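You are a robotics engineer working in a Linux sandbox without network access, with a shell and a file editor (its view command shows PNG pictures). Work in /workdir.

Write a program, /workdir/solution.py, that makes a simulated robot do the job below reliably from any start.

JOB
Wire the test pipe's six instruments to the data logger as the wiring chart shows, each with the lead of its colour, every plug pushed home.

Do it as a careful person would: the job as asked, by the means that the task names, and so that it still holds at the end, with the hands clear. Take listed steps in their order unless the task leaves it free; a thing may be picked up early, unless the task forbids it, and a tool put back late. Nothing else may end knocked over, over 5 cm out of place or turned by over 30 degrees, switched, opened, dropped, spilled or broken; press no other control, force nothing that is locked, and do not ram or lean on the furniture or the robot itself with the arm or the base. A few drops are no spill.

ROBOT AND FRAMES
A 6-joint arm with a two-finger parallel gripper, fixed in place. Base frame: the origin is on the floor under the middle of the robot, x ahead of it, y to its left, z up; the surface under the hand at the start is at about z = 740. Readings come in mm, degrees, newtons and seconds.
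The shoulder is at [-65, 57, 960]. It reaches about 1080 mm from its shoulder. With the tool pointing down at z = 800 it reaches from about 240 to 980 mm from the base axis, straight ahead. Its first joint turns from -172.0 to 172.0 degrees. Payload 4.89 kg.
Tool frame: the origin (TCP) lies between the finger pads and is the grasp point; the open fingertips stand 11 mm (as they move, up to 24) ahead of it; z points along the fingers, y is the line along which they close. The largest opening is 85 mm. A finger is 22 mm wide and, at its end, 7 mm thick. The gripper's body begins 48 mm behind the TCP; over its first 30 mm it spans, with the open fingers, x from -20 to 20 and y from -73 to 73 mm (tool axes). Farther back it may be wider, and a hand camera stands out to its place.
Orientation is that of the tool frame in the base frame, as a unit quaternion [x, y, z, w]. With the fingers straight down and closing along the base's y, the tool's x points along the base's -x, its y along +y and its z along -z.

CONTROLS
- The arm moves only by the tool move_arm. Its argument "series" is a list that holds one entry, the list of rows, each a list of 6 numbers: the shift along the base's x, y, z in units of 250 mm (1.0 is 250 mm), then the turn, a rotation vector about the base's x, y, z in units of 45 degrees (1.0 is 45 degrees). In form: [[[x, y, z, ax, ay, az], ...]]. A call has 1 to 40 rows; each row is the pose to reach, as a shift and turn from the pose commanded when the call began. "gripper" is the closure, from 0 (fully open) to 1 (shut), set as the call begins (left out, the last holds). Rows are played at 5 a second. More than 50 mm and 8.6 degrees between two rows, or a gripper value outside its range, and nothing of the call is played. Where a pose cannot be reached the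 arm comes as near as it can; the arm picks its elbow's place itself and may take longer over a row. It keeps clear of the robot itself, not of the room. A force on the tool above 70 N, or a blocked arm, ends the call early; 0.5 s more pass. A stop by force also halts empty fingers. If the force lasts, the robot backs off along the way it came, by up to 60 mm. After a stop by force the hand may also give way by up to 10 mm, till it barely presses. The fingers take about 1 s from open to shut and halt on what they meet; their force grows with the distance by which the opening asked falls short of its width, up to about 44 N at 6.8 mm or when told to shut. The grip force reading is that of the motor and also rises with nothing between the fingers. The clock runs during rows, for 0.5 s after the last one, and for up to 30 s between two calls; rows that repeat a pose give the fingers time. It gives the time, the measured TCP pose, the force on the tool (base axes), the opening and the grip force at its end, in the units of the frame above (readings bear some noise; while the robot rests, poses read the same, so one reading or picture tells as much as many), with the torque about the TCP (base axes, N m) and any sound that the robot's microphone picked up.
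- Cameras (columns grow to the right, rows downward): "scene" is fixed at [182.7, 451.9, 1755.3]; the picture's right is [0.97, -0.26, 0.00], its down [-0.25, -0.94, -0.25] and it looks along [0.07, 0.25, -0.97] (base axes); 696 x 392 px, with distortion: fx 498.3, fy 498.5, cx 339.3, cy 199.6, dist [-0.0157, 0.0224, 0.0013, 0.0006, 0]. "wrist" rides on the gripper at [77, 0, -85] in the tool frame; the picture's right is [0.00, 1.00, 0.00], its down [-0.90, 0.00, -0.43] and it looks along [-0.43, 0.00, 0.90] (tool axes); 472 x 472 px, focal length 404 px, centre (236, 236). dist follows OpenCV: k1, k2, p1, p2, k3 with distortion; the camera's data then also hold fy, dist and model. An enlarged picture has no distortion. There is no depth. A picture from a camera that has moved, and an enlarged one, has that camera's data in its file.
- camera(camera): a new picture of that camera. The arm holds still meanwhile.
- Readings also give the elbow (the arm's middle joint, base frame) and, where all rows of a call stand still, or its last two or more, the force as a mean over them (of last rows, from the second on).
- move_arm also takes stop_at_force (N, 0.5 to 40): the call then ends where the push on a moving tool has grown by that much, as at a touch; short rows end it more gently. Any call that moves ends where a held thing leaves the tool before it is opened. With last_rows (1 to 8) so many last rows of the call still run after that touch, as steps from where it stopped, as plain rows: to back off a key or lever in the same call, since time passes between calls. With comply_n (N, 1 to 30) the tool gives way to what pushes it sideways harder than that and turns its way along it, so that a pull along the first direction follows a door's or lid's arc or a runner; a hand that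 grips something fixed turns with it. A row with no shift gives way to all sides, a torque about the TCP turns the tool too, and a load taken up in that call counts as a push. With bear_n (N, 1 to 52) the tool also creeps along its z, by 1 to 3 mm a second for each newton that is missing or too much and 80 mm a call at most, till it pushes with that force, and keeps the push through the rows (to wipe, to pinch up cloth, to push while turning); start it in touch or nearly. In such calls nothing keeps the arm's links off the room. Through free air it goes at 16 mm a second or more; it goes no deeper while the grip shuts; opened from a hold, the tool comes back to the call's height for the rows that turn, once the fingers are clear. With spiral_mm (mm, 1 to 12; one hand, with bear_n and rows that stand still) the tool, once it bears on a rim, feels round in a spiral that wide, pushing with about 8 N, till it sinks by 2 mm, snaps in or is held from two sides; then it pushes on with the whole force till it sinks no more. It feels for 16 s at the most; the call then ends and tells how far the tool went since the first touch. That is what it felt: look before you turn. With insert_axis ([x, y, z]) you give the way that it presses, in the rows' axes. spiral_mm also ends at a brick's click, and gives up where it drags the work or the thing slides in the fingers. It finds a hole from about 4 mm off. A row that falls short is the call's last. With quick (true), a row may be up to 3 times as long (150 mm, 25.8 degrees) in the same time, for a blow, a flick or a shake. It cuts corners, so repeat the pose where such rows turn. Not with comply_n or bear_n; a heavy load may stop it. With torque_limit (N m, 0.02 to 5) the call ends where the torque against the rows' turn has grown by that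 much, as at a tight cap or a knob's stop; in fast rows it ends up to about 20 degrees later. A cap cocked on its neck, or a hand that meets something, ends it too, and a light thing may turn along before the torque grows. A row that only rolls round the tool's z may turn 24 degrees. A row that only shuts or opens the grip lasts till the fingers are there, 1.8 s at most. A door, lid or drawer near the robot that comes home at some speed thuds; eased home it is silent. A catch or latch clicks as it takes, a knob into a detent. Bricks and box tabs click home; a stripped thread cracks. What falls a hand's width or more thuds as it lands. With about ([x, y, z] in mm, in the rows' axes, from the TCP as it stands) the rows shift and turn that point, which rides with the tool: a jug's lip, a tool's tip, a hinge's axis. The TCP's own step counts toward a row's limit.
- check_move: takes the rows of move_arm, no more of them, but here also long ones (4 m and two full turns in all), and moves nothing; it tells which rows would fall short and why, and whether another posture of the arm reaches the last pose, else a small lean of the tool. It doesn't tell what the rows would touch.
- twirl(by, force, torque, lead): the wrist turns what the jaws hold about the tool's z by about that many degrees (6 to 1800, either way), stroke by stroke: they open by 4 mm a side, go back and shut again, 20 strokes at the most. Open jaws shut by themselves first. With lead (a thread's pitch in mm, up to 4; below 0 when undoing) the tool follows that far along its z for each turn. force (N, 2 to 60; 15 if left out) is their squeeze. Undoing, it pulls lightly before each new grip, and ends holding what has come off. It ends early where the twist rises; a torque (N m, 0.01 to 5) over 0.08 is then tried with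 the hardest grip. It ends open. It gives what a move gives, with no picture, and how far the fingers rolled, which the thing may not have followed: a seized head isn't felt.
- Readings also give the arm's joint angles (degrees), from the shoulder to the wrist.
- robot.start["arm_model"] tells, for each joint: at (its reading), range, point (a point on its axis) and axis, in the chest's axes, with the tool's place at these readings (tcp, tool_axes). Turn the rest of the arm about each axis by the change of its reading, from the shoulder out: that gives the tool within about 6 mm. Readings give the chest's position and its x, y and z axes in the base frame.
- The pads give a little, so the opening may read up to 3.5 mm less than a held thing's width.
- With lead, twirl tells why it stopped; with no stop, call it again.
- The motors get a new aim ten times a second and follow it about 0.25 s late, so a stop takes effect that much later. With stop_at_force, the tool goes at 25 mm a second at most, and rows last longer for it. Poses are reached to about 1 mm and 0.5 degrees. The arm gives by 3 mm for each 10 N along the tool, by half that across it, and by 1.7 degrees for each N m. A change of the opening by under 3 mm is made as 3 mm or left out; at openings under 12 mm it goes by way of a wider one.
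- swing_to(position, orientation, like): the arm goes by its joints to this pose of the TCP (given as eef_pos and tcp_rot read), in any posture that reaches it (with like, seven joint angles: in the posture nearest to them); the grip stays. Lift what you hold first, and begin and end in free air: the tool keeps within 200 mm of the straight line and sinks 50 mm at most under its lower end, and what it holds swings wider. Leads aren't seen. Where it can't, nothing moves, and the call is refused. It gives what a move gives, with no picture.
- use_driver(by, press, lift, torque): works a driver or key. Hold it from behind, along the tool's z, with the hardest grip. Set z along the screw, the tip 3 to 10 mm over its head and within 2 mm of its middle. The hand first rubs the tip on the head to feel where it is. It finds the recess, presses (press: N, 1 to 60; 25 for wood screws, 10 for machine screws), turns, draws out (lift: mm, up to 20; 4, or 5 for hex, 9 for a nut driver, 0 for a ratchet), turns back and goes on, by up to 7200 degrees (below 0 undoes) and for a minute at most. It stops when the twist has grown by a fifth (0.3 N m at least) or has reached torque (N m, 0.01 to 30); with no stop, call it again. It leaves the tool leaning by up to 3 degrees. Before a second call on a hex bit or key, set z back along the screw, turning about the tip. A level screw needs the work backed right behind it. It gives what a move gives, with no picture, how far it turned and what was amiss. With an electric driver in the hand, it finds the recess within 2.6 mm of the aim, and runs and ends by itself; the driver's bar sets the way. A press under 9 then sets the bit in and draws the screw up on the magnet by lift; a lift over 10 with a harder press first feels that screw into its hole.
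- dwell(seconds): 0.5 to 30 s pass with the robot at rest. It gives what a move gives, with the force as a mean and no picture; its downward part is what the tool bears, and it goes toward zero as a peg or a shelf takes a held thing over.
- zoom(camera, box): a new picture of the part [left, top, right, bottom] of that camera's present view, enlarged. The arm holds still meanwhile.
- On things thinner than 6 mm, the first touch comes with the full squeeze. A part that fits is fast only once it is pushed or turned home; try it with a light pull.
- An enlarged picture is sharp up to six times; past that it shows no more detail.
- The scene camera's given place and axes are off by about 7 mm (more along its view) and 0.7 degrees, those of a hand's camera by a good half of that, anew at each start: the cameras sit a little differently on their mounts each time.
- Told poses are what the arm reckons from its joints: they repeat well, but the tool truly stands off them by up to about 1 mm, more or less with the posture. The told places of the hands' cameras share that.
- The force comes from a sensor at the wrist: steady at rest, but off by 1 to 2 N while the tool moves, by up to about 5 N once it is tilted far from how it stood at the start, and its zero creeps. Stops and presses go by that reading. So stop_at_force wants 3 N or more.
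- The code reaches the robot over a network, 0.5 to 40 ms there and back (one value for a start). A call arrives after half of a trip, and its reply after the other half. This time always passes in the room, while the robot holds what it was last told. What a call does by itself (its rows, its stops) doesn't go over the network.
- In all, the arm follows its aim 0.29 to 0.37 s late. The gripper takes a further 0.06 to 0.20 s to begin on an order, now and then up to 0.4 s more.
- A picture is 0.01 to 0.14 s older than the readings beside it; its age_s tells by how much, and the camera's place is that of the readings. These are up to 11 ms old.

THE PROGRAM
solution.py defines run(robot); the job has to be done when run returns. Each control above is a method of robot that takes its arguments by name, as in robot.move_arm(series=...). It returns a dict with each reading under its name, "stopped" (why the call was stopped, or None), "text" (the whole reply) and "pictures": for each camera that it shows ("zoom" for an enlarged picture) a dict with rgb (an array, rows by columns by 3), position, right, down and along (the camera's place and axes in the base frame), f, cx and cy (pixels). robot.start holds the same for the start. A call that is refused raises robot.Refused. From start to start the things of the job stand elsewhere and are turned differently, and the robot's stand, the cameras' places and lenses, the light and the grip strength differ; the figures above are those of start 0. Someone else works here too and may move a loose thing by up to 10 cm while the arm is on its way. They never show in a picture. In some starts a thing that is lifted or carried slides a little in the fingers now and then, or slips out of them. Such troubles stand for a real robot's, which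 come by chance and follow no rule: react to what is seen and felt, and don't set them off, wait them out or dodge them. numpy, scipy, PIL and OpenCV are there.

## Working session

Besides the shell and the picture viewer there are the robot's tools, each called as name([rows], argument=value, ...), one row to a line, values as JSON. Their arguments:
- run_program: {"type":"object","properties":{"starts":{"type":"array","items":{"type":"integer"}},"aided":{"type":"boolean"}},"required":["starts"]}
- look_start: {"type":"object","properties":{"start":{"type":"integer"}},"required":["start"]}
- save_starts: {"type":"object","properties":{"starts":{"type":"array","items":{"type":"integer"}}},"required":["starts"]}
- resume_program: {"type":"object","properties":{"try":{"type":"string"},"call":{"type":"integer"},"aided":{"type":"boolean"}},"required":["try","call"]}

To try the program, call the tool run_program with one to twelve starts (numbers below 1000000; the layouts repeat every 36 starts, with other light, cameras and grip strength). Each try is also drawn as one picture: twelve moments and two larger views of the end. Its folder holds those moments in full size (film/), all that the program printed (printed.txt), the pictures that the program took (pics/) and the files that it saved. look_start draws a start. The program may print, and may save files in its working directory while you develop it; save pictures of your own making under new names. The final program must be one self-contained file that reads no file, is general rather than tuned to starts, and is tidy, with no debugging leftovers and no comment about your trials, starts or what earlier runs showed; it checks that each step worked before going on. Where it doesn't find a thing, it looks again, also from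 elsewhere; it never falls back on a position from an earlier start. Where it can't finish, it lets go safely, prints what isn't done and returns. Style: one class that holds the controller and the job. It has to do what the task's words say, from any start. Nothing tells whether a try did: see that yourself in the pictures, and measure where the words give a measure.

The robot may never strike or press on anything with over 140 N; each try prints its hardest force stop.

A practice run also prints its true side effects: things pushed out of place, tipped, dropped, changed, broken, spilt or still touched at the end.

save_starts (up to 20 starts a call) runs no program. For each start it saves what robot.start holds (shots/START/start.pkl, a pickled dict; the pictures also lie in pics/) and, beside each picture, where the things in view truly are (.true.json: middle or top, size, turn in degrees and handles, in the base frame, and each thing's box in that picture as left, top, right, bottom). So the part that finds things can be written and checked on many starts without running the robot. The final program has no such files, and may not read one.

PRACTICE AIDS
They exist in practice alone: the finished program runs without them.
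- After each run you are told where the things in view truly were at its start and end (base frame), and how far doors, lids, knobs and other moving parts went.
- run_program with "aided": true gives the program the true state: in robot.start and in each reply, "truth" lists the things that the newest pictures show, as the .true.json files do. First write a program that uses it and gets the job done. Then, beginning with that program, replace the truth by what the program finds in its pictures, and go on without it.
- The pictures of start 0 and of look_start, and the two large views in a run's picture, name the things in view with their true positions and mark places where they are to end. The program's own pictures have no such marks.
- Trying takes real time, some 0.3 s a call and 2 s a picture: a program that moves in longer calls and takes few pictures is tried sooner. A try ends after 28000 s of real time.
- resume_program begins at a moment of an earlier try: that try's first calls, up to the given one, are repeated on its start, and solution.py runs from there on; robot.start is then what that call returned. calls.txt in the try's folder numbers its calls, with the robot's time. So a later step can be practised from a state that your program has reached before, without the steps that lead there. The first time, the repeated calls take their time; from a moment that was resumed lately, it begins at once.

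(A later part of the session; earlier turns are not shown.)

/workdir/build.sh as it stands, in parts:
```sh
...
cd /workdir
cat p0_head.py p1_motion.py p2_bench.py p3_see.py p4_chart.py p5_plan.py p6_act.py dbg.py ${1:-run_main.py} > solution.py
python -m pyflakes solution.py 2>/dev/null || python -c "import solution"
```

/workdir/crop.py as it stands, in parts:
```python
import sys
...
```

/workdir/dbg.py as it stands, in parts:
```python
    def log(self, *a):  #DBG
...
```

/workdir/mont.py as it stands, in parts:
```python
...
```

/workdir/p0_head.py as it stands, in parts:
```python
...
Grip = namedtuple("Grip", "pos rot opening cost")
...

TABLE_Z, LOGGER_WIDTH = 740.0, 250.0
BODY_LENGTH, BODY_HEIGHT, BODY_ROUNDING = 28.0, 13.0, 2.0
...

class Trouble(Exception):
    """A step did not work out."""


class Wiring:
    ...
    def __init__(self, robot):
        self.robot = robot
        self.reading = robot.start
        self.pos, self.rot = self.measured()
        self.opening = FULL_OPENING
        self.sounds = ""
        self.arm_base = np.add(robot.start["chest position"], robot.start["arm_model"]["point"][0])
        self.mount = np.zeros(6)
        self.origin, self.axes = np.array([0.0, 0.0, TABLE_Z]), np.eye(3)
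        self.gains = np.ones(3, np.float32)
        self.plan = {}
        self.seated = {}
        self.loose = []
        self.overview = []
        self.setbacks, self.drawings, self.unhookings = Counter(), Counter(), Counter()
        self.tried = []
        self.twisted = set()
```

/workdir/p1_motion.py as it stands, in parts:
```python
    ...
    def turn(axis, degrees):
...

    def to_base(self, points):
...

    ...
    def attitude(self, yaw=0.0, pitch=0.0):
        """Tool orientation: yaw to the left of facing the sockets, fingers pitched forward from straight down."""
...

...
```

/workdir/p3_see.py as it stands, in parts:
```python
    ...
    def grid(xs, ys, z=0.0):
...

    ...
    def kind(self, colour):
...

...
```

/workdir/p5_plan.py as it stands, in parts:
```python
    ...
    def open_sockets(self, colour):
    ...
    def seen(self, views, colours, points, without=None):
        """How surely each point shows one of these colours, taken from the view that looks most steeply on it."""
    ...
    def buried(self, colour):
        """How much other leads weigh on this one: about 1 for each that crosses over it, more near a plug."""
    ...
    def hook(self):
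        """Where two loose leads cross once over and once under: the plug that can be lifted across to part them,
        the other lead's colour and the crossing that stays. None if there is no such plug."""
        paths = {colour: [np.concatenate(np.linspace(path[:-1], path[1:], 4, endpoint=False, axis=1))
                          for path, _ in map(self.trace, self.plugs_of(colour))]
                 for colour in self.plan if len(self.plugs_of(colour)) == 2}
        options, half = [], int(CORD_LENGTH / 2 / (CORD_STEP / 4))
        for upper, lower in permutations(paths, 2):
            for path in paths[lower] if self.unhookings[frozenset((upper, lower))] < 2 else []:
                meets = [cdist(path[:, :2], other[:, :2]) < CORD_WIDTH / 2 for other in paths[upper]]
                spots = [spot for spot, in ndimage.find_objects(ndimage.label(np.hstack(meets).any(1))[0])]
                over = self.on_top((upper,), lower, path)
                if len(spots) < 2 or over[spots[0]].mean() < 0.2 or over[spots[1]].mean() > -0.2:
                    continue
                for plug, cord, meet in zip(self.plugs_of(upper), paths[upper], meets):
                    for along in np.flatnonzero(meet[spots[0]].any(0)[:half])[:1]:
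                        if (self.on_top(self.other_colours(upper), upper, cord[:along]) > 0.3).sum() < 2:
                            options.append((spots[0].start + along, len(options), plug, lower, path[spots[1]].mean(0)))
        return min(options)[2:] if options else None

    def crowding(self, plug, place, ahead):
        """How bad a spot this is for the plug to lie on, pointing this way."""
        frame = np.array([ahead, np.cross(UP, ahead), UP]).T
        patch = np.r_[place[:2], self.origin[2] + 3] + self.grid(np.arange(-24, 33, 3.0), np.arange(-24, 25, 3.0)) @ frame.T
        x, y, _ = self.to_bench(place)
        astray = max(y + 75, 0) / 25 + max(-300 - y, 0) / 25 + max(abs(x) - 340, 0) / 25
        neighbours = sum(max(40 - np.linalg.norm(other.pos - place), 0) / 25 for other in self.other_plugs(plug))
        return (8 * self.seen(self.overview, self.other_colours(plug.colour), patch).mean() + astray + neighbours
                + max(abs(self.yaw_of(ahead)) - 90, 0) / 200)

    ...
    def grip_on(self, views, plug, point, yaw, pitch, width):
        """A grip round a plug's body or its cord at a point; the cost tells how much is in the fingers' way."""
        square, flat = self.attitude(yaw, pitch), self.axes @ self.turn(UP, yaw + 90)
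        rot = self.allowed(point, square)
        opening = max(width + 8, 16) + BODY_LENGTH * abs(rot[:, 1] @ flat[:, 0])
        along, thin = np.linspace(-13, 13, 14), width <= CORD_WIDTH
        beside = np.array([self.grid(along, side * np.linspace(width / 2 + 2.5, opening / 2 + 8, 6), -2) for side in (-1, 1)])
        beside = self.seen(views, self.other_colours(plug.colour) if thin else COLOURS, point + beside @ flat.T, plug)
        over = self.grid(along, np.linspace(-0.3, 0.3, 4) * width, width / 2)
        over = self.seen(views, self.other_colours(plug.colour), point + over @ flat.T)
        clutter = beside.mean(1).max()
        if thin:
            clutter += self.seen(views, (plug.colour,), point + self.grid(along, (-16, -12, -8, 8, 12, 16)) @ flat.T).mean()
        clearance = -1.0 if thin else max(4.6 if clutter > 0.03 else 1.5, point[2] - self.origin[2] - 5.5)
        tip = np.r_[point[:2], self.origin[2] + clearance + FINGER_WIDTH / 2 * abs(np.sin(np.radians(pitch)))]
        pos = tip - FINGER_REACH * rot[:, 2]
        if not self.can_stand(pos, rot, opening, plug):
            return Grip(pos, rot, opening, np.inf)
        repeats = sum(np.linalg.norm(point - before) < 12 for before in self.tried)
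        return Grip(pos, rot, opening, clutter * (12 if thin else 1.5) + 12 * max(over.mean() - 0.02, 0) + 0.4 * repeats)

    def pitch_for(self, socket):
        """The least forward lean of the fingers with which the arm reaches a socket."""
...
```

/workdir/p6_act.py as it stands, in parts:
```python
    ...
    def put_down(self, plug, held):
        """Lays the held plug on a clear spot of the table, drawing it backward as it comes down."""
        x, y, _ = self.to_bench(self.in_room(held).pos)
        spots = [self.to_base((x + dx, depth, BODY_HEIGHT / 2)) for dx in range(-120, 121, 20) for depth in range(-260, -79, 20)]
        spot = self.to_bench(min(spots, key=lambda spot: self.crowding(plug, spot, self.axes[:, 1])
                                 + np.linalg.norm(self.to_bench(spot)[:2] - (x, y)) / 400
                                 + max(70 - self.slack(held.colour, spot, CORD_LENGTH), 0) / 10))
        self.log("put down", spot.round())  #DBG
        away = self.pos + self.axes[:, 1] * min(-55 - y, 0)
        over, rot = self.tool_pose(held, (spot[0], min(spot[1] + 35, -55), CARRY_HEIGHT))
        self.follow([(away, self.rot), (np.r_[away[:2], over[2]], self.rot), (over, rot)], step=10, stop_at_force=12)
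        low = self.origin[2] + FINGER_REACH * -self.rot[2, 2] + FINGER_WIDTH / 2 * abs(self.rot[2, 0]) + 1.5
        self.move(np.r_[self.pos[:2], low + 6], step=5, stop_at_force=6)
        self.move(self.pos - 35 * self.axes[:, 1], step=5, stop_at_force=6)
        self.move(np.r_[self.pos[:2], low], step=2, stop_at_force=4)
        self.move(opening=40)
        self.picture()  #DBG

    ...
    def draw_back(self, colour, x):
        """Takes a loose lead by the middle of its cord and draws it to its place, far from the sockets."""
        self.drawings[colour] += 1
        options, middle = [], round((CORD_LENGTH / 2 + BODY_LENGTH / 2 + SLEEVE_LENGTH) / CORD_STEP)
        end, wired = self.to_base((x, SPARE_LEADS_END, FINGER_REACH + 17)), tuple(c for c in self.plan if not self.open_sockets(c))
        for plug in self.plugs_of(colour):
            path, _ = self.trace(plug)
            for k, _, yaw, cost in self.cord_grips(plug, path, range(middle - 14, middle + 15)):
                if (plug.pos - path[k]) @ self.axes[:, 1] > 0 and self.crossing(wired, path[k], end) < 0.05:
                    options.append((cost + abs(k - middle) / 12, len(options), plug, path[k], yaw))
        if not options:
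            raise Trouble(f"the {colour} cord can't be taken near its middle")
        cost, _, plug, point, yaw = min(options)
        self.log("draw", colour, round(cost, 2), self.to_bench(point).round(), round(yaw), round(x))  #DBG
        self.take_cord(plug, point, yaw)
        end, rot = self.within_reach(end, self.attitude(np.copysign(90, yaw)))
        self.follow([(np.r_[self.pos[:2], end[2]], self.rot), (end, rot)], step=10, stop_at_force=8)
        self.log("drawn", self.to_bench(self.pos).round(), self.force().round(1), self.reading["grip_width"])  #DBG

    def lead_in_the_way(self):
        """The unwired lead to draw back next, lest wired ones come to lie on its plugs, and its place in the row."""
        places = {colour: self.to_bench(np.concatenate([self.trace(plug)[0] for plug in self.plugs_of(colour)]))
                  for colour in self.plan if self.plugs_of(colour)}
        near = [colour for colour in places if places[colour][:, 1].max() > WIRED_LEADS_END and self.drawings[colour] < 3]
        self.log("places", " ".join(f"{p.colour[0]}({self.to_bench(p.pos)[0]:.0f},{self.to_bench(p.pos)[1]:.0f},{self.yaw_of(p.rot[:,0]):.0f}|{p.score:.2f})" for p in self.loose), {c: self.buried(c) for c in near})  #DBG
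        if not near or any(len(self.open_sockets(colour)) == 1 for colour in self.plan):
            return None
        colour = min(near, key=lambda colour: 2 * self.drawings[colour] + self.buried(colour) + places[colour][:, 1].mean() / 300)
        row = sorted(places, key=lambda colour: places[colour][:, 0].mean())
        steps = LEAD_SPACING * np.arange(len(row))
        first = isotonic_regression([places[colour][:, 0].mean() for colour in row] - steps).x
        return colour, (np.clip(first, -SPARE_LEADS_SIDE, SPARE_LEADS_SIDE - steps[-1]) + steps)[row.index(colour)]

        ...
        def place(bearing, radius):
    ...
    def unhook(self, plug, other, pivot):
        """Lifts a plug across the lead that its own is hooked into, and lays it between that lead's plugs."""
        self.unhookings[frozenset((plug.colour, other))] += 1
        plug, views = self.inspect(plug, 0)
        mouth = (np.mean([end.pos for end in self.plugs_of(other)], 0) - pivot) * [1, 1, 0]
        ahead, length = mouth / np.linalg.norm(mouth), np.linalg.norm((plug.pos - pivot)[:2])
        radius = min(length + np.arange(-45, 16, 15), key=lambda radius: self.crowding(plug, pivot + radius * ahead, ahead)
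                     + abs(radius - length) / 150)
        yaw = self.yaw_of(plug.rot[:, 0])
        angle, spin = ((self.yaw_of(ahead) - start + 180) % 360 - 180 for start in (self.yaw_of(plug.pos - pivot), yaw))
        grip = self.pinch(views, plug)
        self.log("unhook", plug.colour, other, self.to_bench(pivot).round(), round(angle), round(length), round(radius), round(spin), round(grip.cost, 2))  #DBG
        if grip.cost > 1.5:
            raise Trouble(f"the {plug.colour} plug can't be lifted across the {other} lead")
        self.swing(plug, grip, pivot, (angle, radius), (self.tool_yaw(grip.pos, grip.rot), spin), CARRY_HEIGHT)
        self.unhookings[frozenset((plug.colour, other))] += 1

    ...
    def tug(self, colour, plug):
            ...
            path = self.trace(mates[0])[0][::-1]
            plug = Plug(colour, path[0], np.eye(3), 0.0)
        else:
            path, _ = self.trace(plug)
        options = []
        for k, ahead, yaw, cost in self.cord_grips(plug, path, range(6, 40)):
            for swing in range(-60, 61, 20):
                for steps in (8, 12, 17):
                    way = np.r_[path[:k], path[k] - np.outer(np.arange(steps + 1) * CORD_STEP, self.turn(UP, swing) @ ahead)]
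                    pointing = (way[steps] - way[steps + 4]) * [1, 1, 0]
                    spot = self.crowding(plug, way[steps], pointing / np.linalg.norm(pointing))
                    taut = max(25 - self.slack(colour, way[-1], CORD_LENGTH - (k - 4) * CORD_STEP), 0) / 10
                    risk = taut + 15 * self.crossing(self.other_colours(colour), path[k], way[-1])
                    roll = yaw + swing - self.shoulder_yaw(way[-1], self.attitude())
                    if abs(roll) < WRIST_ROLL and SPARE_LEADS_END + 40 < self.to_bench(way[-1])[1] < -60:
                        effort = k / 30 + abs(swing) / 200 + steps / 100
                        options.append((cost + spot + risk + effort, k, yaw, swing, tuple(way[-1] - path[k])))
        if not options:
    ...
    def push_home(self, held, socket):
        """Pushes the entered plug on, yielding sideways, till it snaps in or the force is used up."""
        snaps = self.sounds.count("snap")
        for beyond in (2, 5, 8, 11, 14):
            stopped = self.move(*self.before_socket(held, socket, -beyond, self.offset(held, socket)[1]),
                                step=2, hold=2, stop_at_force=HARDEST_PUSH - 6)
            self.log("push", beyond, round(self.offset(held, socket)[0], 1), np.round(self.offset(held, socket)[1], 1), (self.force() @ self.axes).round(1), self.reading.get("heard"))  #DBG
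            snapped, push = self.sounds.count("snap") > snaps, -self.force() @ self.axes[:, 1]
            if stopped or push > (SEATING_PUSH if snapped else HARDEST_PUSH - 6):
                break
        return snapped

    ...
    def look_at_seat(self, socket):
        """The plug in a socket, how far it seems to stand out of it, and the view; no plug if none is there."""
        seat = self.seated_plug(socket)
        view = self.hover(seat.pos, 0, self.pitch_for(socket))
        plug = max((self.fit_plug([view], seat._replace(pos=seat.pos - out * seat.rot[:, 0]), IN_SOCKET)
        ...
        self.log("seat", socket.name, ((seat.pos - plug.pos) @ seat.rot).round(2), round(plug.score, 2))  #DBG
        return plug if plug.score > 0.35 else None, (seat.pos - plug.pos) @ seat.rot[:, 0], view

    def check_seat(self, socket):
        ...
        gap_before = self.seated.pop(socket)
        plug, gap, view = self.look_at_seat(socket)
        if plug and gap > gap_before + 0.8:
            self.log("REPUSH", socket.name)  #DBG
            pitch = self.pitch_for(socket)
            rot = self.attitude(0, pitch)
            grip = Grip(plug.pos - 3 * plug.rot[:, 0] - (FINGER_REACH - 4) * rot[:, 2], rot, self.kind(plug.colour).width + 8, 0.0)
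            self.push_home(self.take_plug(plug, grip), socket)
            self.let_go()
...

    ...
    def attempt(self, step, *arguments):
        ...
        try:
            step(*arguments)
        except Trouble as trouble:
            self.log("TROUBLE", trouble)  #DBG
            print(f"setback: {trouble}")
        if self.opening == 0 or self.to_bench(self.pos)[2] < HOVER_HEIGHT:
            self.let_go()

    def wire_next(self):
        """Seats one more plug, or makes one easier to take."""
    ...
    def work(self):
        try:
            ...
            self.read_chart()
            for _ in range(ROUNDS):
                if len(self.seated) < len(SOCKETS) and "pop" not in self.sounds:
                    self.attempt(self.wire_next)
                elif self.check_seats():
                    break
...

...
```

```bash
cd /workdir && python crop.py s=0.6 b=-140,320,40,-330 031_start52:121,128 c=2
```

```text
(no output)
```

View /workdir/tmp/a.png

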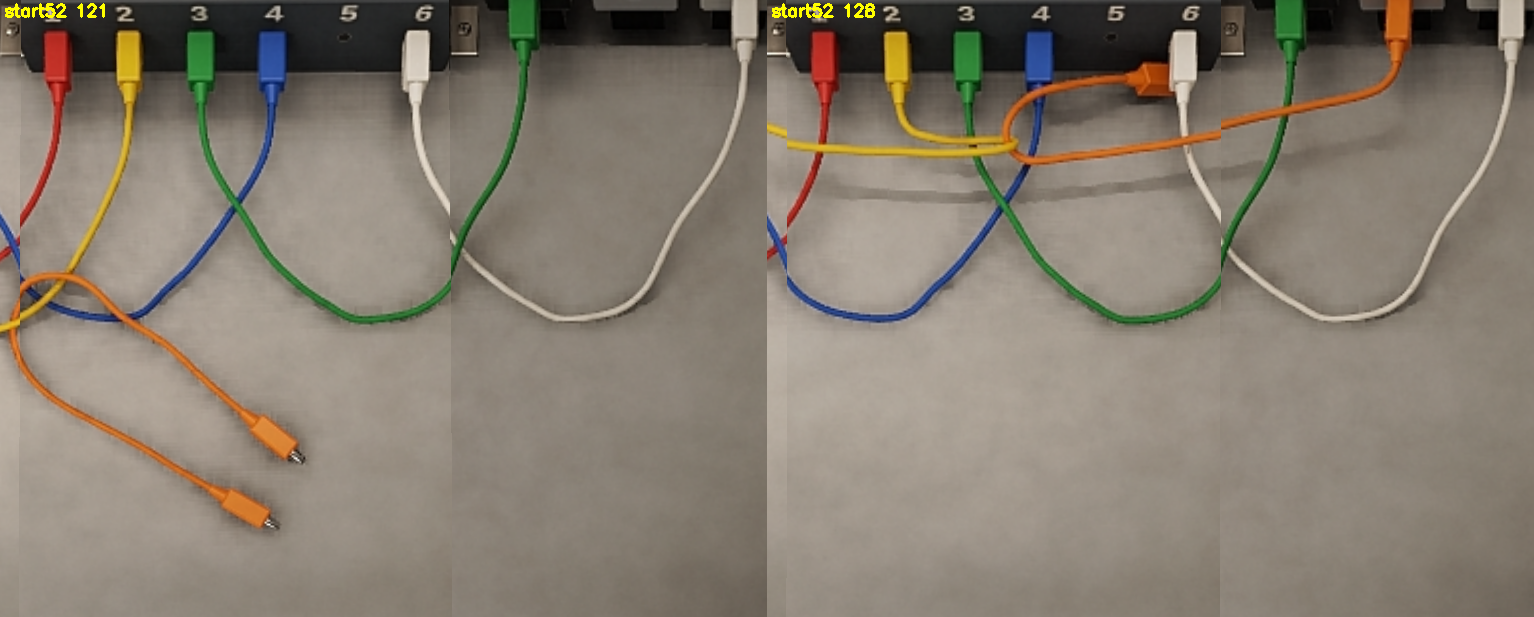

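```bash
cd /workdir && python - <<'EOF'
def edit(f, pairs):
    s=open(f).read()
    for a,b in pairs:
        assert s.count(a)==1,(f,a,s.count(a))
        s=s.replace(a,b)
    open(f,'w').write(s)

s=open('p0_head.py').read()
old=s[s.index("TABLE_Z, LOGGER_WIDTH"):s.index("class Trouble")]
new='''# The bench and the leads.
TABLE_Z, LOGGER_WIDTH = 740.0, 250.0
BODY_LENGTH, BODY_HEIGHT, BODY_ROUNDING = 28.0, 13.0, 2.0
SLEEVE_LENGTH, SLEEVE_RADII = 10.0, (4.4, 2.8)
CORD_LENGTH, CORD_WIDTH, CORD_STEP = 345.0, 4.0, 6.0

# The hand and the arm. The pairs of tuples are tables: a finger's thickness by the distance from its tip, and the
# steepest rise of the upper arm by the first joint's angle.
FULL_OPENING, FINGER_REACH, FINGER_WIDTH = 85.0, 24.4, 22.0
FINGER_THICKNESS = (0, 7, 14, 70), (9, 13, 14, 59)
UPPER_ARM, FOREARM, WRIST_LINK, WRIST_ASIDE, WRIST_BEHIND_TCP = 425.0, 392.0, 100.0, 133.0, 242.0
LEAST_SPAN, GREATEST_SPAN, WRIST_ROLL = 165.0, 795.0, 166.0
STEEPEST_RISE = (60, 140), (105, 73)

# The way of working. Wired leads hang out as far as WIRED_LEADS_END; the others wait in a row behind that line.
CARRY_HEIGHT, HOVER_HEIGHT = 62.0, 78.0
SEATING_PUSH, HARDEST_PUSH = 17.0, 30.0
WIRED_LEADS_END, SPARE_LEADS_END, SPARE_LEADS_SIDE, LEAD_SPACING, SPREAD = -188.0, -411.0, 320.0, 115.0, 130.0
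ROUNDS, SETBACKS_IN_A_ROW = 70, 12

# Fitting a plug to its outline: how far it may be off (shift, then turn), and how far its colour may bleed.
LYING_FLAT, LYING_ANYHOW = (4, 4, 0.05, 0.1, 0.1, 10), (4, 4, 4, 8, 8, 10)
HELD_AS_TAKEN, HELD_ANYHOW = (1.5, 0.5, 0.2, 0.3, 0.3, 1), (4, 0.5, 3, 0.3, 12, 1)
IN_SOCKET = (4, 1, 0.3, 0.5, 1, 3)
BLEED = 0.4
HELD_PLUG_BOX = (126, 200, 346, 420)

UP = np.array([0.0, 0.0, 1.0])


'''
open('p0_head.py','w').write(s.replace(old,new))

edit('p5_plan.py',[
('''        patch = np.r_[place[:2], self.origin[2] + 3] + self.grid(np.arange(-24, 33, 3.0), np.arange(-24, 25, 3.0)) @ frame.T
''','''        patch = self.grid(np.arange(-24, 33, 3.0), np.arange(-24, 25, 3.0)) @ frame.T
        patch += np.r_[place[:2], self.origin[2] + 3]
'''),
('''        beside = np.array([self.grid(along, side * np.linspace(width / 2 + 2.5, opening / 2 + 8, 6), -2) for side in (-1, 1)])
''','''        across = np.linspace(width / 2 + 2.5, opening / 2 + 8, 6)
        beside = np.array([self.grid(along, side * across, -2) for side in (-1, 1)])
'''),
('''            clutter += self.seen(views, (plug.colour,), point + self.grid(along, (-16, -12, -8, 8, 12, 16)) @ flat.T).mean()
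''','''            own = self.grid(along, (-16, -12, -8, 8, 12, 16))
            clutter += self.seen(views, (plug.colour,), point + own @ flat.T).mean()
'''),
('''        return Grip(pos, rot, opening, clutter * (12 if thin else 1.5) + 12 * max(over.mean() - 0.02, 0) + 0.4 * repeats)
''','''        cost = clutter * (12 if thin else 1.5) + 12 * max(over.mean() - 0.02, 0) + 0.4 * repeats
        return Grip(pos, rot, opening, cost)
'''),
("upper, cord[:along]) > 0.3)","upper, cord[:along + 1]) > 0.3)"),
])
edit('p6_act.py',[
('''        spots = [self.to_base((x + dx, depth, BODY_HEIGHT / 2)) for dx in range(-120, 121, 20) for depth in range(-260, -79, 20)]
''','''        spots = self.to_base(self.grid(x + np.arange(-120, 121, 20), np.arange(-260, -79, 20), BODY_HEIGHT / 2))
'''),
('''        end, wired = self.to_base((x, SPARE_LEADS_END, FINGER_REACH + 17)), tuple(c for c in self.plan if not self.open_sockets(c))
''','''        end = self.to_base((x, SPARE_LEADS_END, FINGER_REACH + 17))
        wired = tuple(other for other in self.plan if not self.open_sockets(other))
'''),
('''        near = [colour for colour in places if places[colour][:, 1].max() > WIRED_LEADS_END and self.drawings[colour] < 3]
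''','''        near = [colour for colour in places
                if places[colour][:, 1].max() > WIRED_LEADS_END and self.drawings[colour] < 3]
'''),
('''        colour = min(near, key=lambda colour: 2 * self.drawings[colour] + self.buried(colour) + places[colour][:, 1].mean() / 300)
''','''        colour = min(near, key=lambda colour: 2 * self.drawings[colour] + self.buried(colour)
                     + places[colour][:, 1].mean() / 300)
'''),
('''        radius = min(length + np.arange(-45, 16, 15), key=lambda radius: self.crowding(plug, pivot + radius * ahead, ahead)
                     + abs(radius - length) / 150)
''','''        radius = min(length + np.arange(-45, 16, 15),
                     key=lambda radius: self.crowding(plug, pivot + radius * ahead, ahead) + abs(radius - length) / 150)
'''),
('''                    way = np.r_[path[:k], path[k] - np.outer(np.arange(steps + 1) * CORD_STEP, self.turn(UP, swing) @ ahead)]
''','''                    drawn = np.outer(np.arange(steps + 1) * CORD_STEP, self.turn(UP, swing) @ ahead)
                    way = np.r_[path[:k], path[k] - drawn]
'''),
('''            pitch = self.pitch_for(socket)
            rot = self.attitude(0, pitch)
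            grip = Grip(plug.pos - 3 * plug.rot[:, 0] - (FINGER_REACH - 4) * rot[:, 2], rot, self.kind(plug.colour).width + 8, 0.0)
''','''            rot = self.attitude(0, self.pitch_for(socket))
            pos = plug.pos - 3 * plug.rot[:, 0] - (FINGER_REACH - 4) * rot[:, 2]
            grip = Grip(pos, rot, socket.kind.width + 8, 0.0)
'''),
('''"""The plug in a socket, how far it seems to stand out of it, and the view; no plug if none is there."""''','''"""The plug in a socket (None if there is none) and how far it seems to stand out of it."""'''),
("(seat.pos - plug.pos) @ seat.rot[:, 0], view\n","(seat.pos - plug.pos) @ seat.rot[:, 0]\n"),
("        plug, gap, view = self.look_at_seat(socket)\n        if plug and","        plug, gap = self.look_at_seat(socket)\n        if plug and"),
("            plug, gap, view = self.look_at_seat(socket)\n","            plug, gap = self.look_at_seat(socket)\n"),
("stop_at_force=HARDEST_PUSH - 6)","stop_at_force=HARDEST_PUSH)"),
("else HARDEST_PUSH - 6):","else HARDEST_PUSH):"),
('''        try:
            step(*arguments)
        except Trouble as trouble:
            self.log("TROUBLE", trouble)  #DBG
            print(f"setback: {trouble}")
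''','''        try:
            step(*arguments)
            self.failures = 0
        except (Trouble, self.robot.Refused) as trouble:
            self.log("TROUBLE", trouble)  #DBG
            print(f"setback: {trouble}")
            self.failures += 1
'''),
('''            for _ in range(ROUNDS):
                if len''','''            for _ in range(ROUNDS):
                if self.failures >= SETBACKS_IN_A_ROW:
                    raise Trouble("no way forward is left")
                if len'''),
])
edit('p0_head.py',[('''        self.tried = []
''','''        self.failures = 0
        self.tried = []
''')])
EOF
./build.sh
cat > final.sh <<'EOF'
#!/bin/bash
cd /workdir
cat p0_head.py p1_motion.py p2_bench.py p3_see.py p4_chart.py p5_plan.py p6_act.py run_main.py | grep -v '#DBG' > ${1:-solution.py}
python - ${1:-solution.py} <<'PY'
import ast,sys,re
src=open(sys.argv[1]).read(); tree=ast.parse(src)
print('lines',src.count('\n'),'long',[i+1 for i,l in enumerate(src.split('\n')) if len(l)>120], 'blank runs',len(re.findall(r'\n\n\n    ',src)))
for fn in ast.walk(tree):
    if isinstance(fn,ast.FunctionDef):
        st={n.id for n in ast.walk(fn) if isinstance(n,ast.Name) and isinstance(n.ctx,ast.Store)}|{a.arg for a in fn.args.args}
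        ld={n.id for n in ast.walk(fn) if isinstance(n,ast.Name) and isinstance(n.ctx,ast.Load)}
        if st-ld-{'_'}: print('unused in',fn.name,st-ld-{'_'})
        if len(re.findall(r'\b'+fn.name+r'\b',src))<2: print('never used',fn.name)
for name in set(re.findall(r'\b[A-Z][A-Z_]{2,}\b',src)):
    if len(re.findall(r'\b'+name+r'\b',src))<2 and ('.'+name) not in src: print('const',name)
PY
EOF
chmod +x final.sh; ./final.sh tmp/final.py
```

```text
lines 1418 long [] blank runs 1
never used run
never used __init__
const TCP
```

run_program(starts=[108,109,110,111,112,113,114,115,116,117,118,119])

```text
start 108: the program ran to its end; ended at 999 s after 613 calls; force stops 0; side effects: none; picture: runs/035_start108/film.png
truly, at the start (base frame, mm): red lead middle [7.0, 696.0, 743.0]; red plug middle [61.0, 793.0, 746.0], turned -46.0 degrees; red plug middle [105.0, 747.0, 746.0], turned -46.0 degrees; yellow lead middle [229.0, 610.0, 743.0]; yellow plug middle [291.0, 704.0, 746.0], turned -50.0 degrees; yellow plug middle [332.0, 655.0, 746.0], turned -50.0 degrees; blue lead middle [111.0, 697.0, 743.0]; blue plug middle [199.0, 774.0, 746.0], turned -76.0 degrees; blue plug middle [214.0, 712.0, 746.0], turned -76.0 degrees; green lead middle [406.0, 358.0, 743.0]; green plug middle [491.0, 431.0, 746.0], turned -66.0 degrees; green plug middle [518.0, 373.0, 746.0], turned -66.0 degrees; orange lead middle [333.0, 526.0, 743.0]; orange plug middle [391.0, 618.0, 746.0], turned -46.0 degrees; orange plug middle [436.0, 572.0, 746.0], turned -46.0 degrees; white lead middle [320.0, 425.0, 743.0]
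truly, at the end (base frame, mm): red lead middle [189.0, 772.0, 768.0]; red plug middle [191.0, 913.0, 789.0], turned -45.0 degrees; red plug middle [322.0, 761.0, 776.0], turned -45.0 degrees; yellow lead middle [222.0, 737.0, 762.0]; yellow plug middle [235.0, 872.0, 789.0], turned -45.0 degrees; yellow plug middle [352.0, 734.0, 776.0], turned -45.0 degrees; blue lead middle [279.0, 685.0, 764.0]; blue plug middle [277.0, 829.0, 789.0], turned -45.0 degrees; blue plug middle [408.0, 677.0, 776.0], turned -45.0 degrees; green lead middle [392.0, 571.0, 761.0]; green plug middle [380.0, 705.0, 776.0], turned -45.0 degrees; green plug middle [532.0, 575.0, 789.0], turned -45.0 degrees; orange lead middle [437.0, 520.0, 764.0]; orange plug middle [435.0, 648.0, 776.0], turned -45.0 degrees; orange plug middle [573.0, 531.0, 789.0], turned -45.0 degrees; white lead middle [476.0, 486.0, 764.0]
all six instruments are wired

start 109: the program ran to its end; ended at 985 s after 614 calls; force stops 0; side effects: none; picture: runs/035_start109/film.png
truly, at the start (base frame, mm): red lead middle [85.0, 745.0, 743.0]; red plug middle [180.0, 802.0, 746.0], turned -76.0 degrees; red plug middle [196.0, 740.0, 746.0], turned -76.0 degrees; yellow lead middle [302.0, 554.0, 743.0]; yellow plug middle [361.0, 650.0, 746.0], turned -48.0 degrees; yellow plug middle [404.0, 602.0, 746.0], turned -48.0 degrees; blue lead middle [188.0, 658.0, 743.0]; blue plug middle [268.0, 737.0, 746.0], turned -62.0 degrees; blue plug middle [298.0, 681.0, 746.0], turned -62.0 degrees; green lead middle [498.0, 306.0, 743.0]; green plug middle [598.0, 359.0, 746.0], turned -79.0 degrees; green plug middle [610.0, 296.0, 746.0], turned -79.0 degrees; orange lead middle [351.0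, 422.0, 743.0]; orange plug middle [388.0, 526.0, 746.0], turned -36.0 degrees; orange plug middle [440.0, 489.0, 746.0], turned -36.0 degrees; white lead middle [437.0, 388.0, 743.0]
truly, at the end (base frame, mm): red lead middle [259.0, 704.0, 764.0]; red plug middle [262.0, 842.0, 790.0], turned -45.0 degrees; red plug middle [393.0, 690.0, 776.0], turned -45.0 degrees; yellow lead middle [292.0, 666.0, 762.0]; yellow plug middle [306.0, 801.0, 789.0], turned -45.0 degrees; yellow plug middle [423.0, 663.0, 776.0], turned -45.0 degrees; blue lead middle [344.0, 619.0, 763.0]; blue plug middle [348.0, 758.0, 789.0], turned -45.0 degrees; blue plug middle [479.0, 606.0, 776.0], turned -45.0 degrees; green lead middle [462.0, 500.0, 766.0]; green plug middle [451.0, 635.0, 776.0], turned -45.0 degrees; green plug middle [603.0, 504.0, 789.0], turned -45.0 degrees; orange lead middle [510.0, 448.0, 761.0]; orange plug middle [506.0, 577.0, 776.0], turned -45.0 degrees; orange plug middle [644.0, 460.0, 788.0], turned -45.0 degrees; white lead middle [547.0, 415.0, 764.0]
all six instruments are wired

start 110: the program ran to its end; ended at 1162 s after 718 calls; force stops 0; side effects: none; picture: runs/035_start110/film.png
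truly, at the start (base frame, mm): red lead middle [128.0, 681.0, 743.0]; red plug middle [196.0, 770.0, 746.0], turned -54.0 degrees; red plug middle [233.0, 718.0, 746.0], turned -54.0 degrees; yellow lead middle [317.0, 596.0, 743.0]; yellow plug middle [372.0, 695.0, 746.0], turned -45.0 degrees; yellow plug middle [417.0, 650.0, 746.0], turned -45.0 degrees; blue lead middle [246.0, 689.0, 744.0]; blue plug middle [298.0, 787.0, 746.0], turned -44.0 degrees; blue plug middle [344.0, 743.0, 746.0], turned -44.0 degrees; green lead middle [645.0, 318.0, 743.0]; green plug middle [645.0, 431.0, 746.0], turned -17.0 degrees; green plug middle [706.0, 413.0, 746.0], turned -17.0 degrees; orange lead middle [398.0, 483.0, 743.0]; orange plug middle [429.0, 590.0, 746.0], turned -33.0 degrees; orange plug middle [483.0, 556.0, 747.0], turned -36.0 degrees; white lead middle [443.0, 476.0, 744.0]
truly, at the end (base frame, mm): red lead middle [259.0, 772.0, 769.0]; red plug middle [262.0, 913.0, 789.0], turned -45.0 degrees; red plug middle [393.0, 761.0, 776.0], turned -45.0 degrees; yellow lead middle [293.0, 737.0, 762.0]; yellow plug middle [306.0, 872.0, 789.0], turned -45.0 degrees; yellow plug middle [423.0, 734.0, 776.0], turned -45.0 degrees; blue lead middle [344.0, 689.0, 765.0]; blue plug middle [348.0, 829.0, 789.0], turned -45.0 degrees; blue plug middle [479.0, 677.0, 776.0], turned -45.0 degrees; green lead middle [463.0, 571.0, 761.0]; green plug middle [451.0, 705.0, 776.0], turned -45.0 degrees; green plug middle [603.0, 574.0, 789.0], turned -45.0 degrees; orange lead middle [511.0, 518.0, 764.0]; orange plug middle [506.0, 647.0, 776.0], turned -45.0 degrees; orange plug middle [644.0, 531.0, 789.0], turned -45.0 degrees; white lead middle [547.0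, 486.0, 764.0]
setback: the blue plug sits badly in the fingers
all six instruments are wired

start 111: the program ran to its end; ended at 1162 s after 735 calls; force stops 0; side effects: none; picture: runs/035_start111/film.png
truly, at the start (base frame, mm): red lead middle [59.0, 898.0, 743.0]; red plug middle [146.0, 967.0, 746.0], turned -68.0 degrees; red plug middle [170.0, 907.0, 746.0], turned -68.0 degrees; yellow lead middle [263.0, 639.0, 744.0]; yellow plug middle [324.0, 734.0, 747.0], turned -49.0 degrees; yellow plug middle [367.0, 685.0, 746.0], turned -50.0 degrees; blue lead middle [252.0, 706.0, 743.0]; blue plug middle [247.0, 819.0, 746.0], turned -14.0 degrees; blue plug middle [309.0, 804.0, 746.0], turned -14.0 degrees; green lead middle [430.0, 314.0, 743.0]; green plug middle [475.0, 417.0, 746.0], turned -40.0 degrees; green plug middle [524.0, 376.0, 746.0], turned -40.0 degrees; orange lead middle [359.0, 543.0, 743.0]; orange plug middle [415.0, 638.0, 746.0], turned -48.0 degrees; orange plug middle [459.0, 591.0, 746.0], turned -48.0 degrees; white lead middle [446.0, 486.0, 743.0]
truly, at the end (base frame, mm): red lead middle [224.0, 810.0, 763.0]; red plug middle [227.0, 948.0, 789.0], turned -45.0 degrees; red plug middle [357.0, 796.0, 776.0], turned -45.0 degrees; yellow lead middle [257.0, 772.0, 762.0]; yellow plug middle [271.0, 907.0, 789.0], turned -45.0 degrees; yellow plug middle [387.0, 769.0, 776.0], turned -45.0 degrees; blue lead middle [309.0, 724.0, 764.0]; blue plug middle [313.0, 864.0, 789.0], turned -45.0 degrees; blue plug middle [444.0, 713.0, 776.0], turned -45.0 degrees; green lead middle [426.0, 606.0, 765.0]; green plug middle [415.0, 741.0, 776.0], turned -45.0 degrees; green plug middle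 [568.0, 610.0, 789.0], turned -45.0 degrees; orange lead middle [475.0, 554.0, 763.0]; orange plug middle [471.0, 683.0, 776.0], turned -45.0 degrees; orange plug middle [608.0, 566.0, 789.0], turned -45.0 degrees; white lead middle [517.0, 519.0, 762.0]
setback: the yellow plug does not go into port 2
all six instruments are wired

start 112: the program ran to its end; ended at 1129 s after 708 calls; force stops 0; side effects: none; picture: runs/035_start112/film.png
truly, at the start (base frame, mm): red lead middle [152.0, 838.0, 743.0]; red plug middle [254.0, 882.0, 746.0], turned -83.0 degrees; red plug middle [262.0, 819.0, 746.0], turned -83.0 degrees; yellow lead middle [294.0, 654.0, 743.0]; yellow plug middle [351.0, 752.0, 746.0], turned -47.0 degrees; yellow plug middle [395.0, 705.0, 746.0], turned -47.0 degrees; blue lead middle [219.0, 643.0, 744.0]; blue plug middle [284.0, 735.0, 746.0], turned -52.0 degrees; blue plug middle [323.0, 684.0, 746.0], turned -52.0 degrees; green lead middle [659.0, 262.0, 743.0]; green plug middle [666.0, 374.0, 746.0], turned -20.0 degrees; green plug middle [726.0, 352.0, 746.0], turned -20.0 degrees; orange lead middle [393.0, 461.0, 743.0]; orange plug middle [417.0, 569.0, 746.0], turned -29.0 degrees; orange plug middle [473.0, 538.0, 746.0], turned -29.0 degrees; white lead middle [530.0, 394.0, 743.0]
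truly, at the end (base frame, mm): red lead middle [295.0, 739.0, 763.0]; red plug middle [297.0, 877.0, 789.0], turned -45.0 degrees; red plug middle [428.0, 725.0, 776.0], turned -45.0 degrees; yellow lead middle [327.0, 702.0, 764.0]; yellow plug middle [342.0, 836.0, 789.0], turned -45.0 degrees; yellow plug middle [458.0, 699.0, 776.0], turned -45.0 degrees; blue lead middle [380.0, 654.0, 763.0]; blue plug middle [384.0, 794.0, 789.0], turned -45.0 degrees; blue plug middle [514.0, 642.0, 776.0], turned -45.0 degrees; green lead middle [496.0, 540.0, 762.0]; green plug middle [486.0, 670.0, 776.0], turned -45.0 degrees; green plug middle [638.0, 539.0, 789.0], turned -45.0 degrees; orange lead middle [547.0, 483.0, 761.0]; orange plug middle [541.0, 612.0, 776.0], turned -45.0 degrees; orange plug middle [679.0, 496.0, 789.0], turned -45.0 degrees; white lead middle [582.0, 450.0, 766.0]
setback: the yellow cord is not where it was seen
all six instruments are wired

start 113: the program ran to its end; ended at 998 s after 614 calls; force stops 0; side effects: none; picture: runs/035_start113/film.png
truly, at the start (base frame, mm): red lead middle [154.0, 789.0, 743.0]; red plug middle [138.0, 899.0, 746.0], turned -9.0 degrees; red plug middle [201.0, 890.0, 746.0], turned -9.0 degrees; yellow lead middle [232.0, 634.0, 744.0]; yellow plug middle [288.0, 732.0, 746.0], turned -46.0 degrees; yellow plug middle [333.0, 686.0, 746.0], turned -46.0 degrees; blue lead middle [159.0, 596.0, 743.0]; blue plug middle [221.0, 691.0, 746.0], turned -50.0 degrees; blue plug middle [262.0, 642.0, 746.0], turned -50.0 degrees; green lead middle [446.0, 315.0, 744.0]; green plug middle [517.0, 403.0, 747.0], turned -55.0 degrees; green plug middle [553.0, 350.0, 746.0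], turned -55.0 degrees; orange lead middle [342.0, 496.0, 743.0]; orange plug middle [357.0, 606.0, 746.0], turned -24.0 degrees; orange plug middle [415.0, 579.0, 746.0], turned -24.0 degrees; white lead middle [447.0, 410.0, 743.0]
truly, at the end (base frame, mm): red lead middle [189.0, 774.0, 762.0]; red plug middle [191.0, 913.0, 789.0], turned -45.0 degrees; red plug middle [322.0, 761.0, 776.0], turned -45.0 degrees; yellow lead middle [222.0, 737.0, 763.0]; yellow plug middle [235.0, 872.0, 789.0], turned -45.0 degrees; yellow plug middle [352.0, 734.0, 776.0], turned -45.0 degrees; blue lead middle [273.0, 688.0, 766.0]; blue plug middle [277.0, 829.0, 789.0], turned -45.0 degrees; blue plug middle [408.0, 677.0, 776.0], turned -45.0 degrees; green lead middle [391.0, 571.0, 764.0]; green plug middle [380.0, 705.0, 776.0], turned -45.0 degrees; green plug middle [532.0, 575.0, 789.0], turned -45.0 degrees; orange lead middle [440.0, 519.0, 762.0]; orange plug middle [435.0, 647.0, 776.0], turned -45.0 degrees; orange plug middle [573.0, 531.0, 789.0], turned -45.0 degrees; white lead middle [476.0, 486.0, 765.0]
all six instruments are wired

start 114: the program ran to its end; ended at 1177 s after 711 calls; force stops 0; side effects: none; picture: runs/035_start114/film.png
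truly, at the start (base frame, mm): red lead middle [531.0, 629.0, 743.0]; red plug middle [641.0, 647.0, 746.0], turned -97.0 degrees; red plug middle [633.0, 584.0, 746.0], turned -97.0 degrees; yellow lead middle [497.0, 315.0, 745.0]; yellow plug middle [595.0, 386.0, 746.0], turned -69.0 degrees; yellow plug middle [595.0, 327.0, 746.0], turned -57.0 degrees; blue lead middle [538.0, 469.0, 743.0]; blue plug middle [644.0, 509.0, 746.0], turned -86.0 degrees; blue plug middle [648.0, 445.0, 746.0], turned -86.0 degrees; green lead middle [601.0, 1.0, 743.0]; green plug middle [711.0, -21.0, 746.0], turned -118.0 degrees; green plug middle [682.0, -78.0, 746.0], turned -118.0 degrees; orange lead middle [568.0, 249.0, 744.0]; orange plug middle [677.0, 269.0, 746.0], turned -94.0 degrees; orange plug middle [671.0, 206.0, 746.0], turned -97.0 degrees; white lead middle [480.0, 112.0, 743.0]
truly, at the end (base frame, mm): red lead middle [631.0, 514.0, 762.0]; red plug middle [731.0, 610.0, 789.0], turned -90.0 degrees; red plug middle [716.0, 410.0, 776.0], turned -90.0 degrees; yellow lead middle [628.0, 464.0, 763.0]; yellow plug middle [733.0, 550.0, 789.0], turned -90.0 degrees; yellow plug middle [718.0, 370.0, 776.0], turned -90.0 degrees; blue lead middle [630.0, 394.0, 765.0]; blue plug middle [733.0, 490.0, 789.0], turned -90.0 degrees; blue plug middle [718.0, 290.0, 776.0], turned -90.0 degrees; green lead middle [631.0, 227.0, 763.0]; green plug middle [718.0, 330.0, 776.0], turned -90.0 degrees; green plug middle [732.0, 130.0, 789.0], turned -90.0 degrees; orange lead middle [628.0, 156.0, 762.0]; orange plug middle [716.0, 250.0, 776.0], turned -90.0 degrees; orange plug middle [731.0, 70.0, 789.0], turned -90.0 degrees; white lead middle [629.0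, 107.0, 767.0]
setback: the orange cord is not where it was seen
setback: the yellow plug sits badly in the fingers
setback: the green plug sits badly in the fingers
all six instruments are wired

start 115: the program ran to its end; ended at 986 s after 631 calls; force stops 0; side effects: none; picture: runs/035_start115/film.png
truly, at the start (base frame, mm): red lead middle [143.0, 729.0, 743.0]; red plug middle [133.0, 840.0, 746.0], turned -12.0 degrees; red plug middle [195.0, 827.0, 746.0], turned -12.0 degrees; yellow lead middle [305.0, 623.0, 743.0]; yellow plug middle [374.0, 713.0, 746.0], turned -54.0 degrees; yellow plug middle [412.0, 662.0, 746.0], turned -54.0 degrees; blue lead middle [201.0, 644.0, 743.0]; blue plug middle [222.0, 755.0, 746.0], turned -28.0 degrees; blue plug middle [279.0, 725.0, 746.0], turned -28.0 degrees; green lead middle [614.0, 334.0, 743.0]; green plug middle [604.0, 447.0, 746.0], turned -11.0 degrees; green plug middle [667.0, 434.0, 746.0], turned -11.0 degrees; orange lead middle [399.0, 514.0, 743.0]; orange plug middle [454.0, 610.0, 746.0], turned -41.0 degrees; orange plug middle [470.0, 586.0, 746.0], turned -28.0 degrees; white lead middle [495.0, 495.0, 743.0]
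truly, at the end (base frame, mm): red lead middle [259.0, 774.0, 762.0]; red plug middle [262.0, 913.0, 789.0], turned -45.0 degrees; red plug middle [393.0, 761.0, 776.0], turned -45.0 degrees; yellow lead middle [292.0, 736.0, 763.0]; yellow plug middle [306.0, 872.0, 789.0], turned -45.0 degrees; yellow plug middle [423.0, 734.0, 776.0], turned -45.0 degrees; blue lead middle [344.0, 690.0, 763.0]; blue plug middle [348.0, 829.0, 789.0], turned -45.0 degrees; blue plug middle [479.0, 677.0, 776.0], turned -45.0 degrees; green lead middle [463.0, 571.0, 761.0]; green plug middle [451.0, 705.0, 776.0], turned -45.0 degrees; green plug middle [603.0, 574.0, 789.0], turned -45.0 degrees; orange lead middle [511.0, 518.0, 764.0]; orange plug middle [506.0, 648.0, 776.0], turned -45.0 degrees; orange plug middle [644.0, 531.0, 789.0], turned -45.0 degrees; white lead middle [547.0, 486.0, 763.0]
all six instruments are wired

start 116: the program ran to its end; ended at 982 s after 613 calls; force stops 0; side effects: none; picture: runs/035_start116/film.png
truly, at the start (base frame, mm): red lead middle [488.0, 601.0, 743.0]; red plug middle [593.0, 566.0, 746.0], turned -125.0 degrees; red plug middle [557.0, 514.0, 746.0], turned -125.0 degrees; yellow lead middle [546.0, 316.0, 743.0]; yellow plug middle [657.0, 335.0, 746.0], turned -97.0 degrees; yellow plug middle [650.0, 272.0, 746.0], turned -97.0 degrees; blue lead middle [575.0, 449.0, 743.0]; blue plug middle [688.0, 456.0, 746.0], turned -103.0 degrees; blue plug middle [673.0, 394.0, 746.0], turned -103.0 degrees; green lead middle [541.0, -15.0, 743.0]; green plug middle [654.0, -8.0, 746.0], turned -103.0 degrees; green plug middle [639.0, -71.0, 746.0], turned -103.0 degrees; orange lead middle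 [509.0, 179.0, 743.0]; orange plug middle [611.0, 221.0, 746.0], turned -84.0 degrees; orange plug middle [618.0, 158.0, 746.0], turned -84.0 degrees; white lead middle [569.0, 91.0, 743.0]
truly, at the end (base frame, mm): red lead middle [631.0, 464.0, 764.0]; red plug middle [730.0, 560.0, 790.0], turned -90.0 degrees; red plug middle [716.0, 360.0, 776.0], turned -90.0 degrees; yellow lead middle [628.0, 415.0, 762.0]; yellow plug middle [733.0, 500.0, 789.0], turned -90.0 degrees; yellow plug middle [718.0, 320.0, 776.0], turned -90.0 degrees; blue lead middle [631.0, 344.0, 764.0]; blue plug middle [732.0, 440.0, 789.0], turned -90.0 degrees; blue plug middle [717.0, 240.0, 776.0], turned -90.0 degrees; green lead middle [630.0, 177.0, 766.0]; green plug middle [717.0, 280.0, 776.0], turned -90.0 degrees; green plug middle [733.0, 81.0, 789.0], turned -90.0 degrees; orange lead middle [628.0, 106.0, 762.0]; orange plug middle [716.0, 200.0, 776.0], turned -90.0 degrees; orange plug middle [731.0, 20.0, 789.0], turned -90.0 degrees; white lead middle [630.0, 57.0, 765.0]
all six instruments are wired

start 117: the program ran to its end; ended at 1079 s after 672 calls; force stops 0; side effects: none; picture: runs/035_start117/film.png
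truly, at the start (base frame, mm): red lead middle [117.0, 887.0, 743.0]; red plug middle [201.0, 960.0, 746.0], turned -66.0 degrees; red plug middle [227.0, 902.0, 746.0], turned -66.0 degrees; yellow lead middle [295.0, 596.0, 743.0]; yellow plug middle [346.0, 679.0, 746.0], turned -40.0 degrees; yellow plug middle [395.0, 638.0, 746.0], turned -40.0 degrees; blue lead middle [177.0, 592.0, 743.0]; blue plug middle [263.0, 665.0, 746.0], turned -67.0 degrees; blue plug middle [288.0, 606.0, 747.0], turned -66.0 degrees; green lead middle [650.0, 320.0, 743.0]; green plug middle [662.0, 432.0, 746.0], turned -22.0 degrees; green plug middle [721.0, 408.0, 746.0], turned -22.0 degrees; orange lead middle [435.0, 512.0, 743.0]; orange plug middle [459.0, 620.0, 746.0], turned -29.0 degrees; orange plug middle [515.0, 589.0, 746.0], turned -29.0 degrees; white lead middle [476.0, 368.0, 743.0]
truly, at the end (base frame, mm): red lead middle [259.0, 774.0, 763.0]; red plug middle [262.0, 913.0, 789.0], turned -45.0 degrees; red plug middle [393.0, 761.0, 776.0], turned -46.0 degrees; yellow lead middle [289.0, 749.0, 766.0]; yellow plug middle [306.0, 872.0, 789.0], turned -45.0 degrees; yellow plug middle [423.0, 734.0, 776.0], turned -45.0 degrees; blue lead middle [344.0, 689.0, 763.0]; blue plug middle [348.0, 829.0, 788.0], turned -45.0 degrees; blue plug middle [479.0, 677.0, 776.0], turned -45.0 degrees; green lead middle [463.0, 572.0, 760.0]; green plug middle [451.0, 705.0, 776.0], turned -45.0 degrees; green plug middle [603.0, 575.0, 789.0], turned -45.0 degrees; orange lead middle [511.0, 519.0, 763.0]; orange plug middle [506.0, 647.0, 776.0], turned -45.0 degrees; orange plug middle [644.0, 531.0, 789.0], turned -45.0 degrees; white lead middle [553.0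, 484.0, 763.0]
all six instruments are wired

start 118: the program ran to its end; ended at 1009 s after 634 calls; force stops 0; side effects: none; picture: runs/035_start118/film.png
truly, at the start (base frame, mm): red lead middle [16.0, 769.0, 743.0]; red plug middle [59.0, 872.0, 746.0], turned -39.0 degrees; red plug middle [108.0, 831.0, 746.0], turned -39.0 degrees; yellow lead middle [227.0, 613.0, 743.0]; yellow plug middle [270.0, 717.0, 746.0], turned -39.0 degrees; yellow plug middle [320.0, 677.0, 746.0], turned -39.0 degrees; blue lead middle [129.0, 700.0, 743.0]; blue plug middle [175.0, 803.0, 746.0], turned -41.0 degrees; blue plug middle [223.0, 761.0, 746.0], turned -41.0 degrees; green lead middle [484.0, 348.0, 743.0]; green plug middle [548.0, 441.0, 746.0], turned -51.0 degrees; green plug middle [588.0, 391.0, 746.0], turned -51.0 degrees; orange lead middle [284.0, 534.0, 743.0]; orange plug middle [339.0, 631.0, 746.0], turned -46.0 degrees; orange plug middle [383.0, 584.0, 746.0], turned -46.0 degrees; white lead middle [418.0, 414.0, 743.0]
truly, at the end (base frame, mm): red lead middle [188.0, 775.0, 764.0]; red plug middle [191.0, 912.0, 790.0], turned -45.0 degrees; red plug middle [322.0, 761.0, 776.0], turned -45.0 degrees; yellow lead middle [222.0, 737.0, 762.0]; yellow plug middle [235.0, 872.0, 789.0], turned -45.0 degrees; yellow plug middle [352.0, 734.0, 776.0], turned -45.0 degrees; blue lead middle [273.0, 689.0, 763.0]; blue plug middle [277.0, 829.0, 789.0], turned -45.0 degrees; blue plug middle [408.0, 677.0, 776.0], turned -45.0 degrees; green lead middle [391.0, 570.0, 766.0]; green plug middle [380.0, 705.0, 776.0], turned -45.0 degrees; green plug middle [532.0, 575.0, 789.0], turned -45.0 degrees; orange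 lead middle [440.0, 519.0, 762.0]; orange plug middle [435.0, 647.0, 776.0], turned -45.0 degrees; orange plug middle [573.0, 531.0, 789.0], turned -45.0 degrees; white lead middle [476.0, 486.0, 765.0]
all six instruments are wired

start 119: the program ran to its end; ended at 970 s after 615 calls; force stops 0; side effects: none; picture: runs/035_start119/film.png
truly, at the start (base frame, mm): red lead middle [491.0, 520.0, 743.0]; red plug middle [571.0, 597.0, 746.0], turned -63.0 degrees; red plug middle [600.0, 540.0, 746.0], turned -63.0 degrees; yellow lead middle [566.0, 258.0, 743.0]; yellow plug middle [641.0, 343.0, 746.0], turned -58.0 degrees; yellow plug middle [675.0, 288.0, 746.0], turned -58.0 degrees; blue lead middle [454.0, 370.0, 743.0]; blue plug middle [567.0, 376.0, 746.0], turned -104.0 degrees; blue plug middle [551.0, 311.0, 747.0], turned -105.0 degrees; green lead middle [531.0, -125.0, 743.0]; green plug middle [618.0, -54.0, 746.0], turned -67.0 degrees; green plug middle [643.0, -113.0, 746.0], turned -67.0 degrees; orange lead middle [523.0, 238.0, 744.0]; orange plug middle [633.0, 223.0, 747.0], turned -114.0 degrees; orange plug middle [606.0, 165.0, 746.0], turned -115.0 degrees; white lead middle [531.0, 51.0, 743.0]
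truly, at the end (base frame, mm): red lead middle [631.0, 464.0, 762.0]; red plug middle [731.0, 560.0, 789.0], turned -90.0 degrees; red plug middle [716.0, 360.0, 776.0], turned -90.0 degrees; yellow lead middle [628.0, 414.0, 763.0]; yellow plug middle [733.0, 500.0, 789.0], turned -90.0 degrees; yellow plug middle [718.0, 320.0, 776.0], turned -90.0 degrees; blue lead middle [631.0, 344.0, 763.0]; blue plug middle [732.0, 440.0, 789.0], turned -90.0 degrees; blue plug middle [718.0, 240.0, 776.0], turned -90.0 degrees; green lead middle [631.0, 177.0, 763.0]; green plug middle [718.0, 280.0, 776.0], turned -90.0 degrees; orange lead middle [628.0, 106.0, 762.0]; orange plug middle [716.0, 200.0, 776.0], turned -90.0 degrees; orange plug middle [731.0, 20.0, 789.0], turned -90.0 degrees; white lead middle [629.0, 57.0, 767.0]; white plug middle [718.0, 160.0, 776.0], turned -90.0 degrees
all six instruments are wired
```

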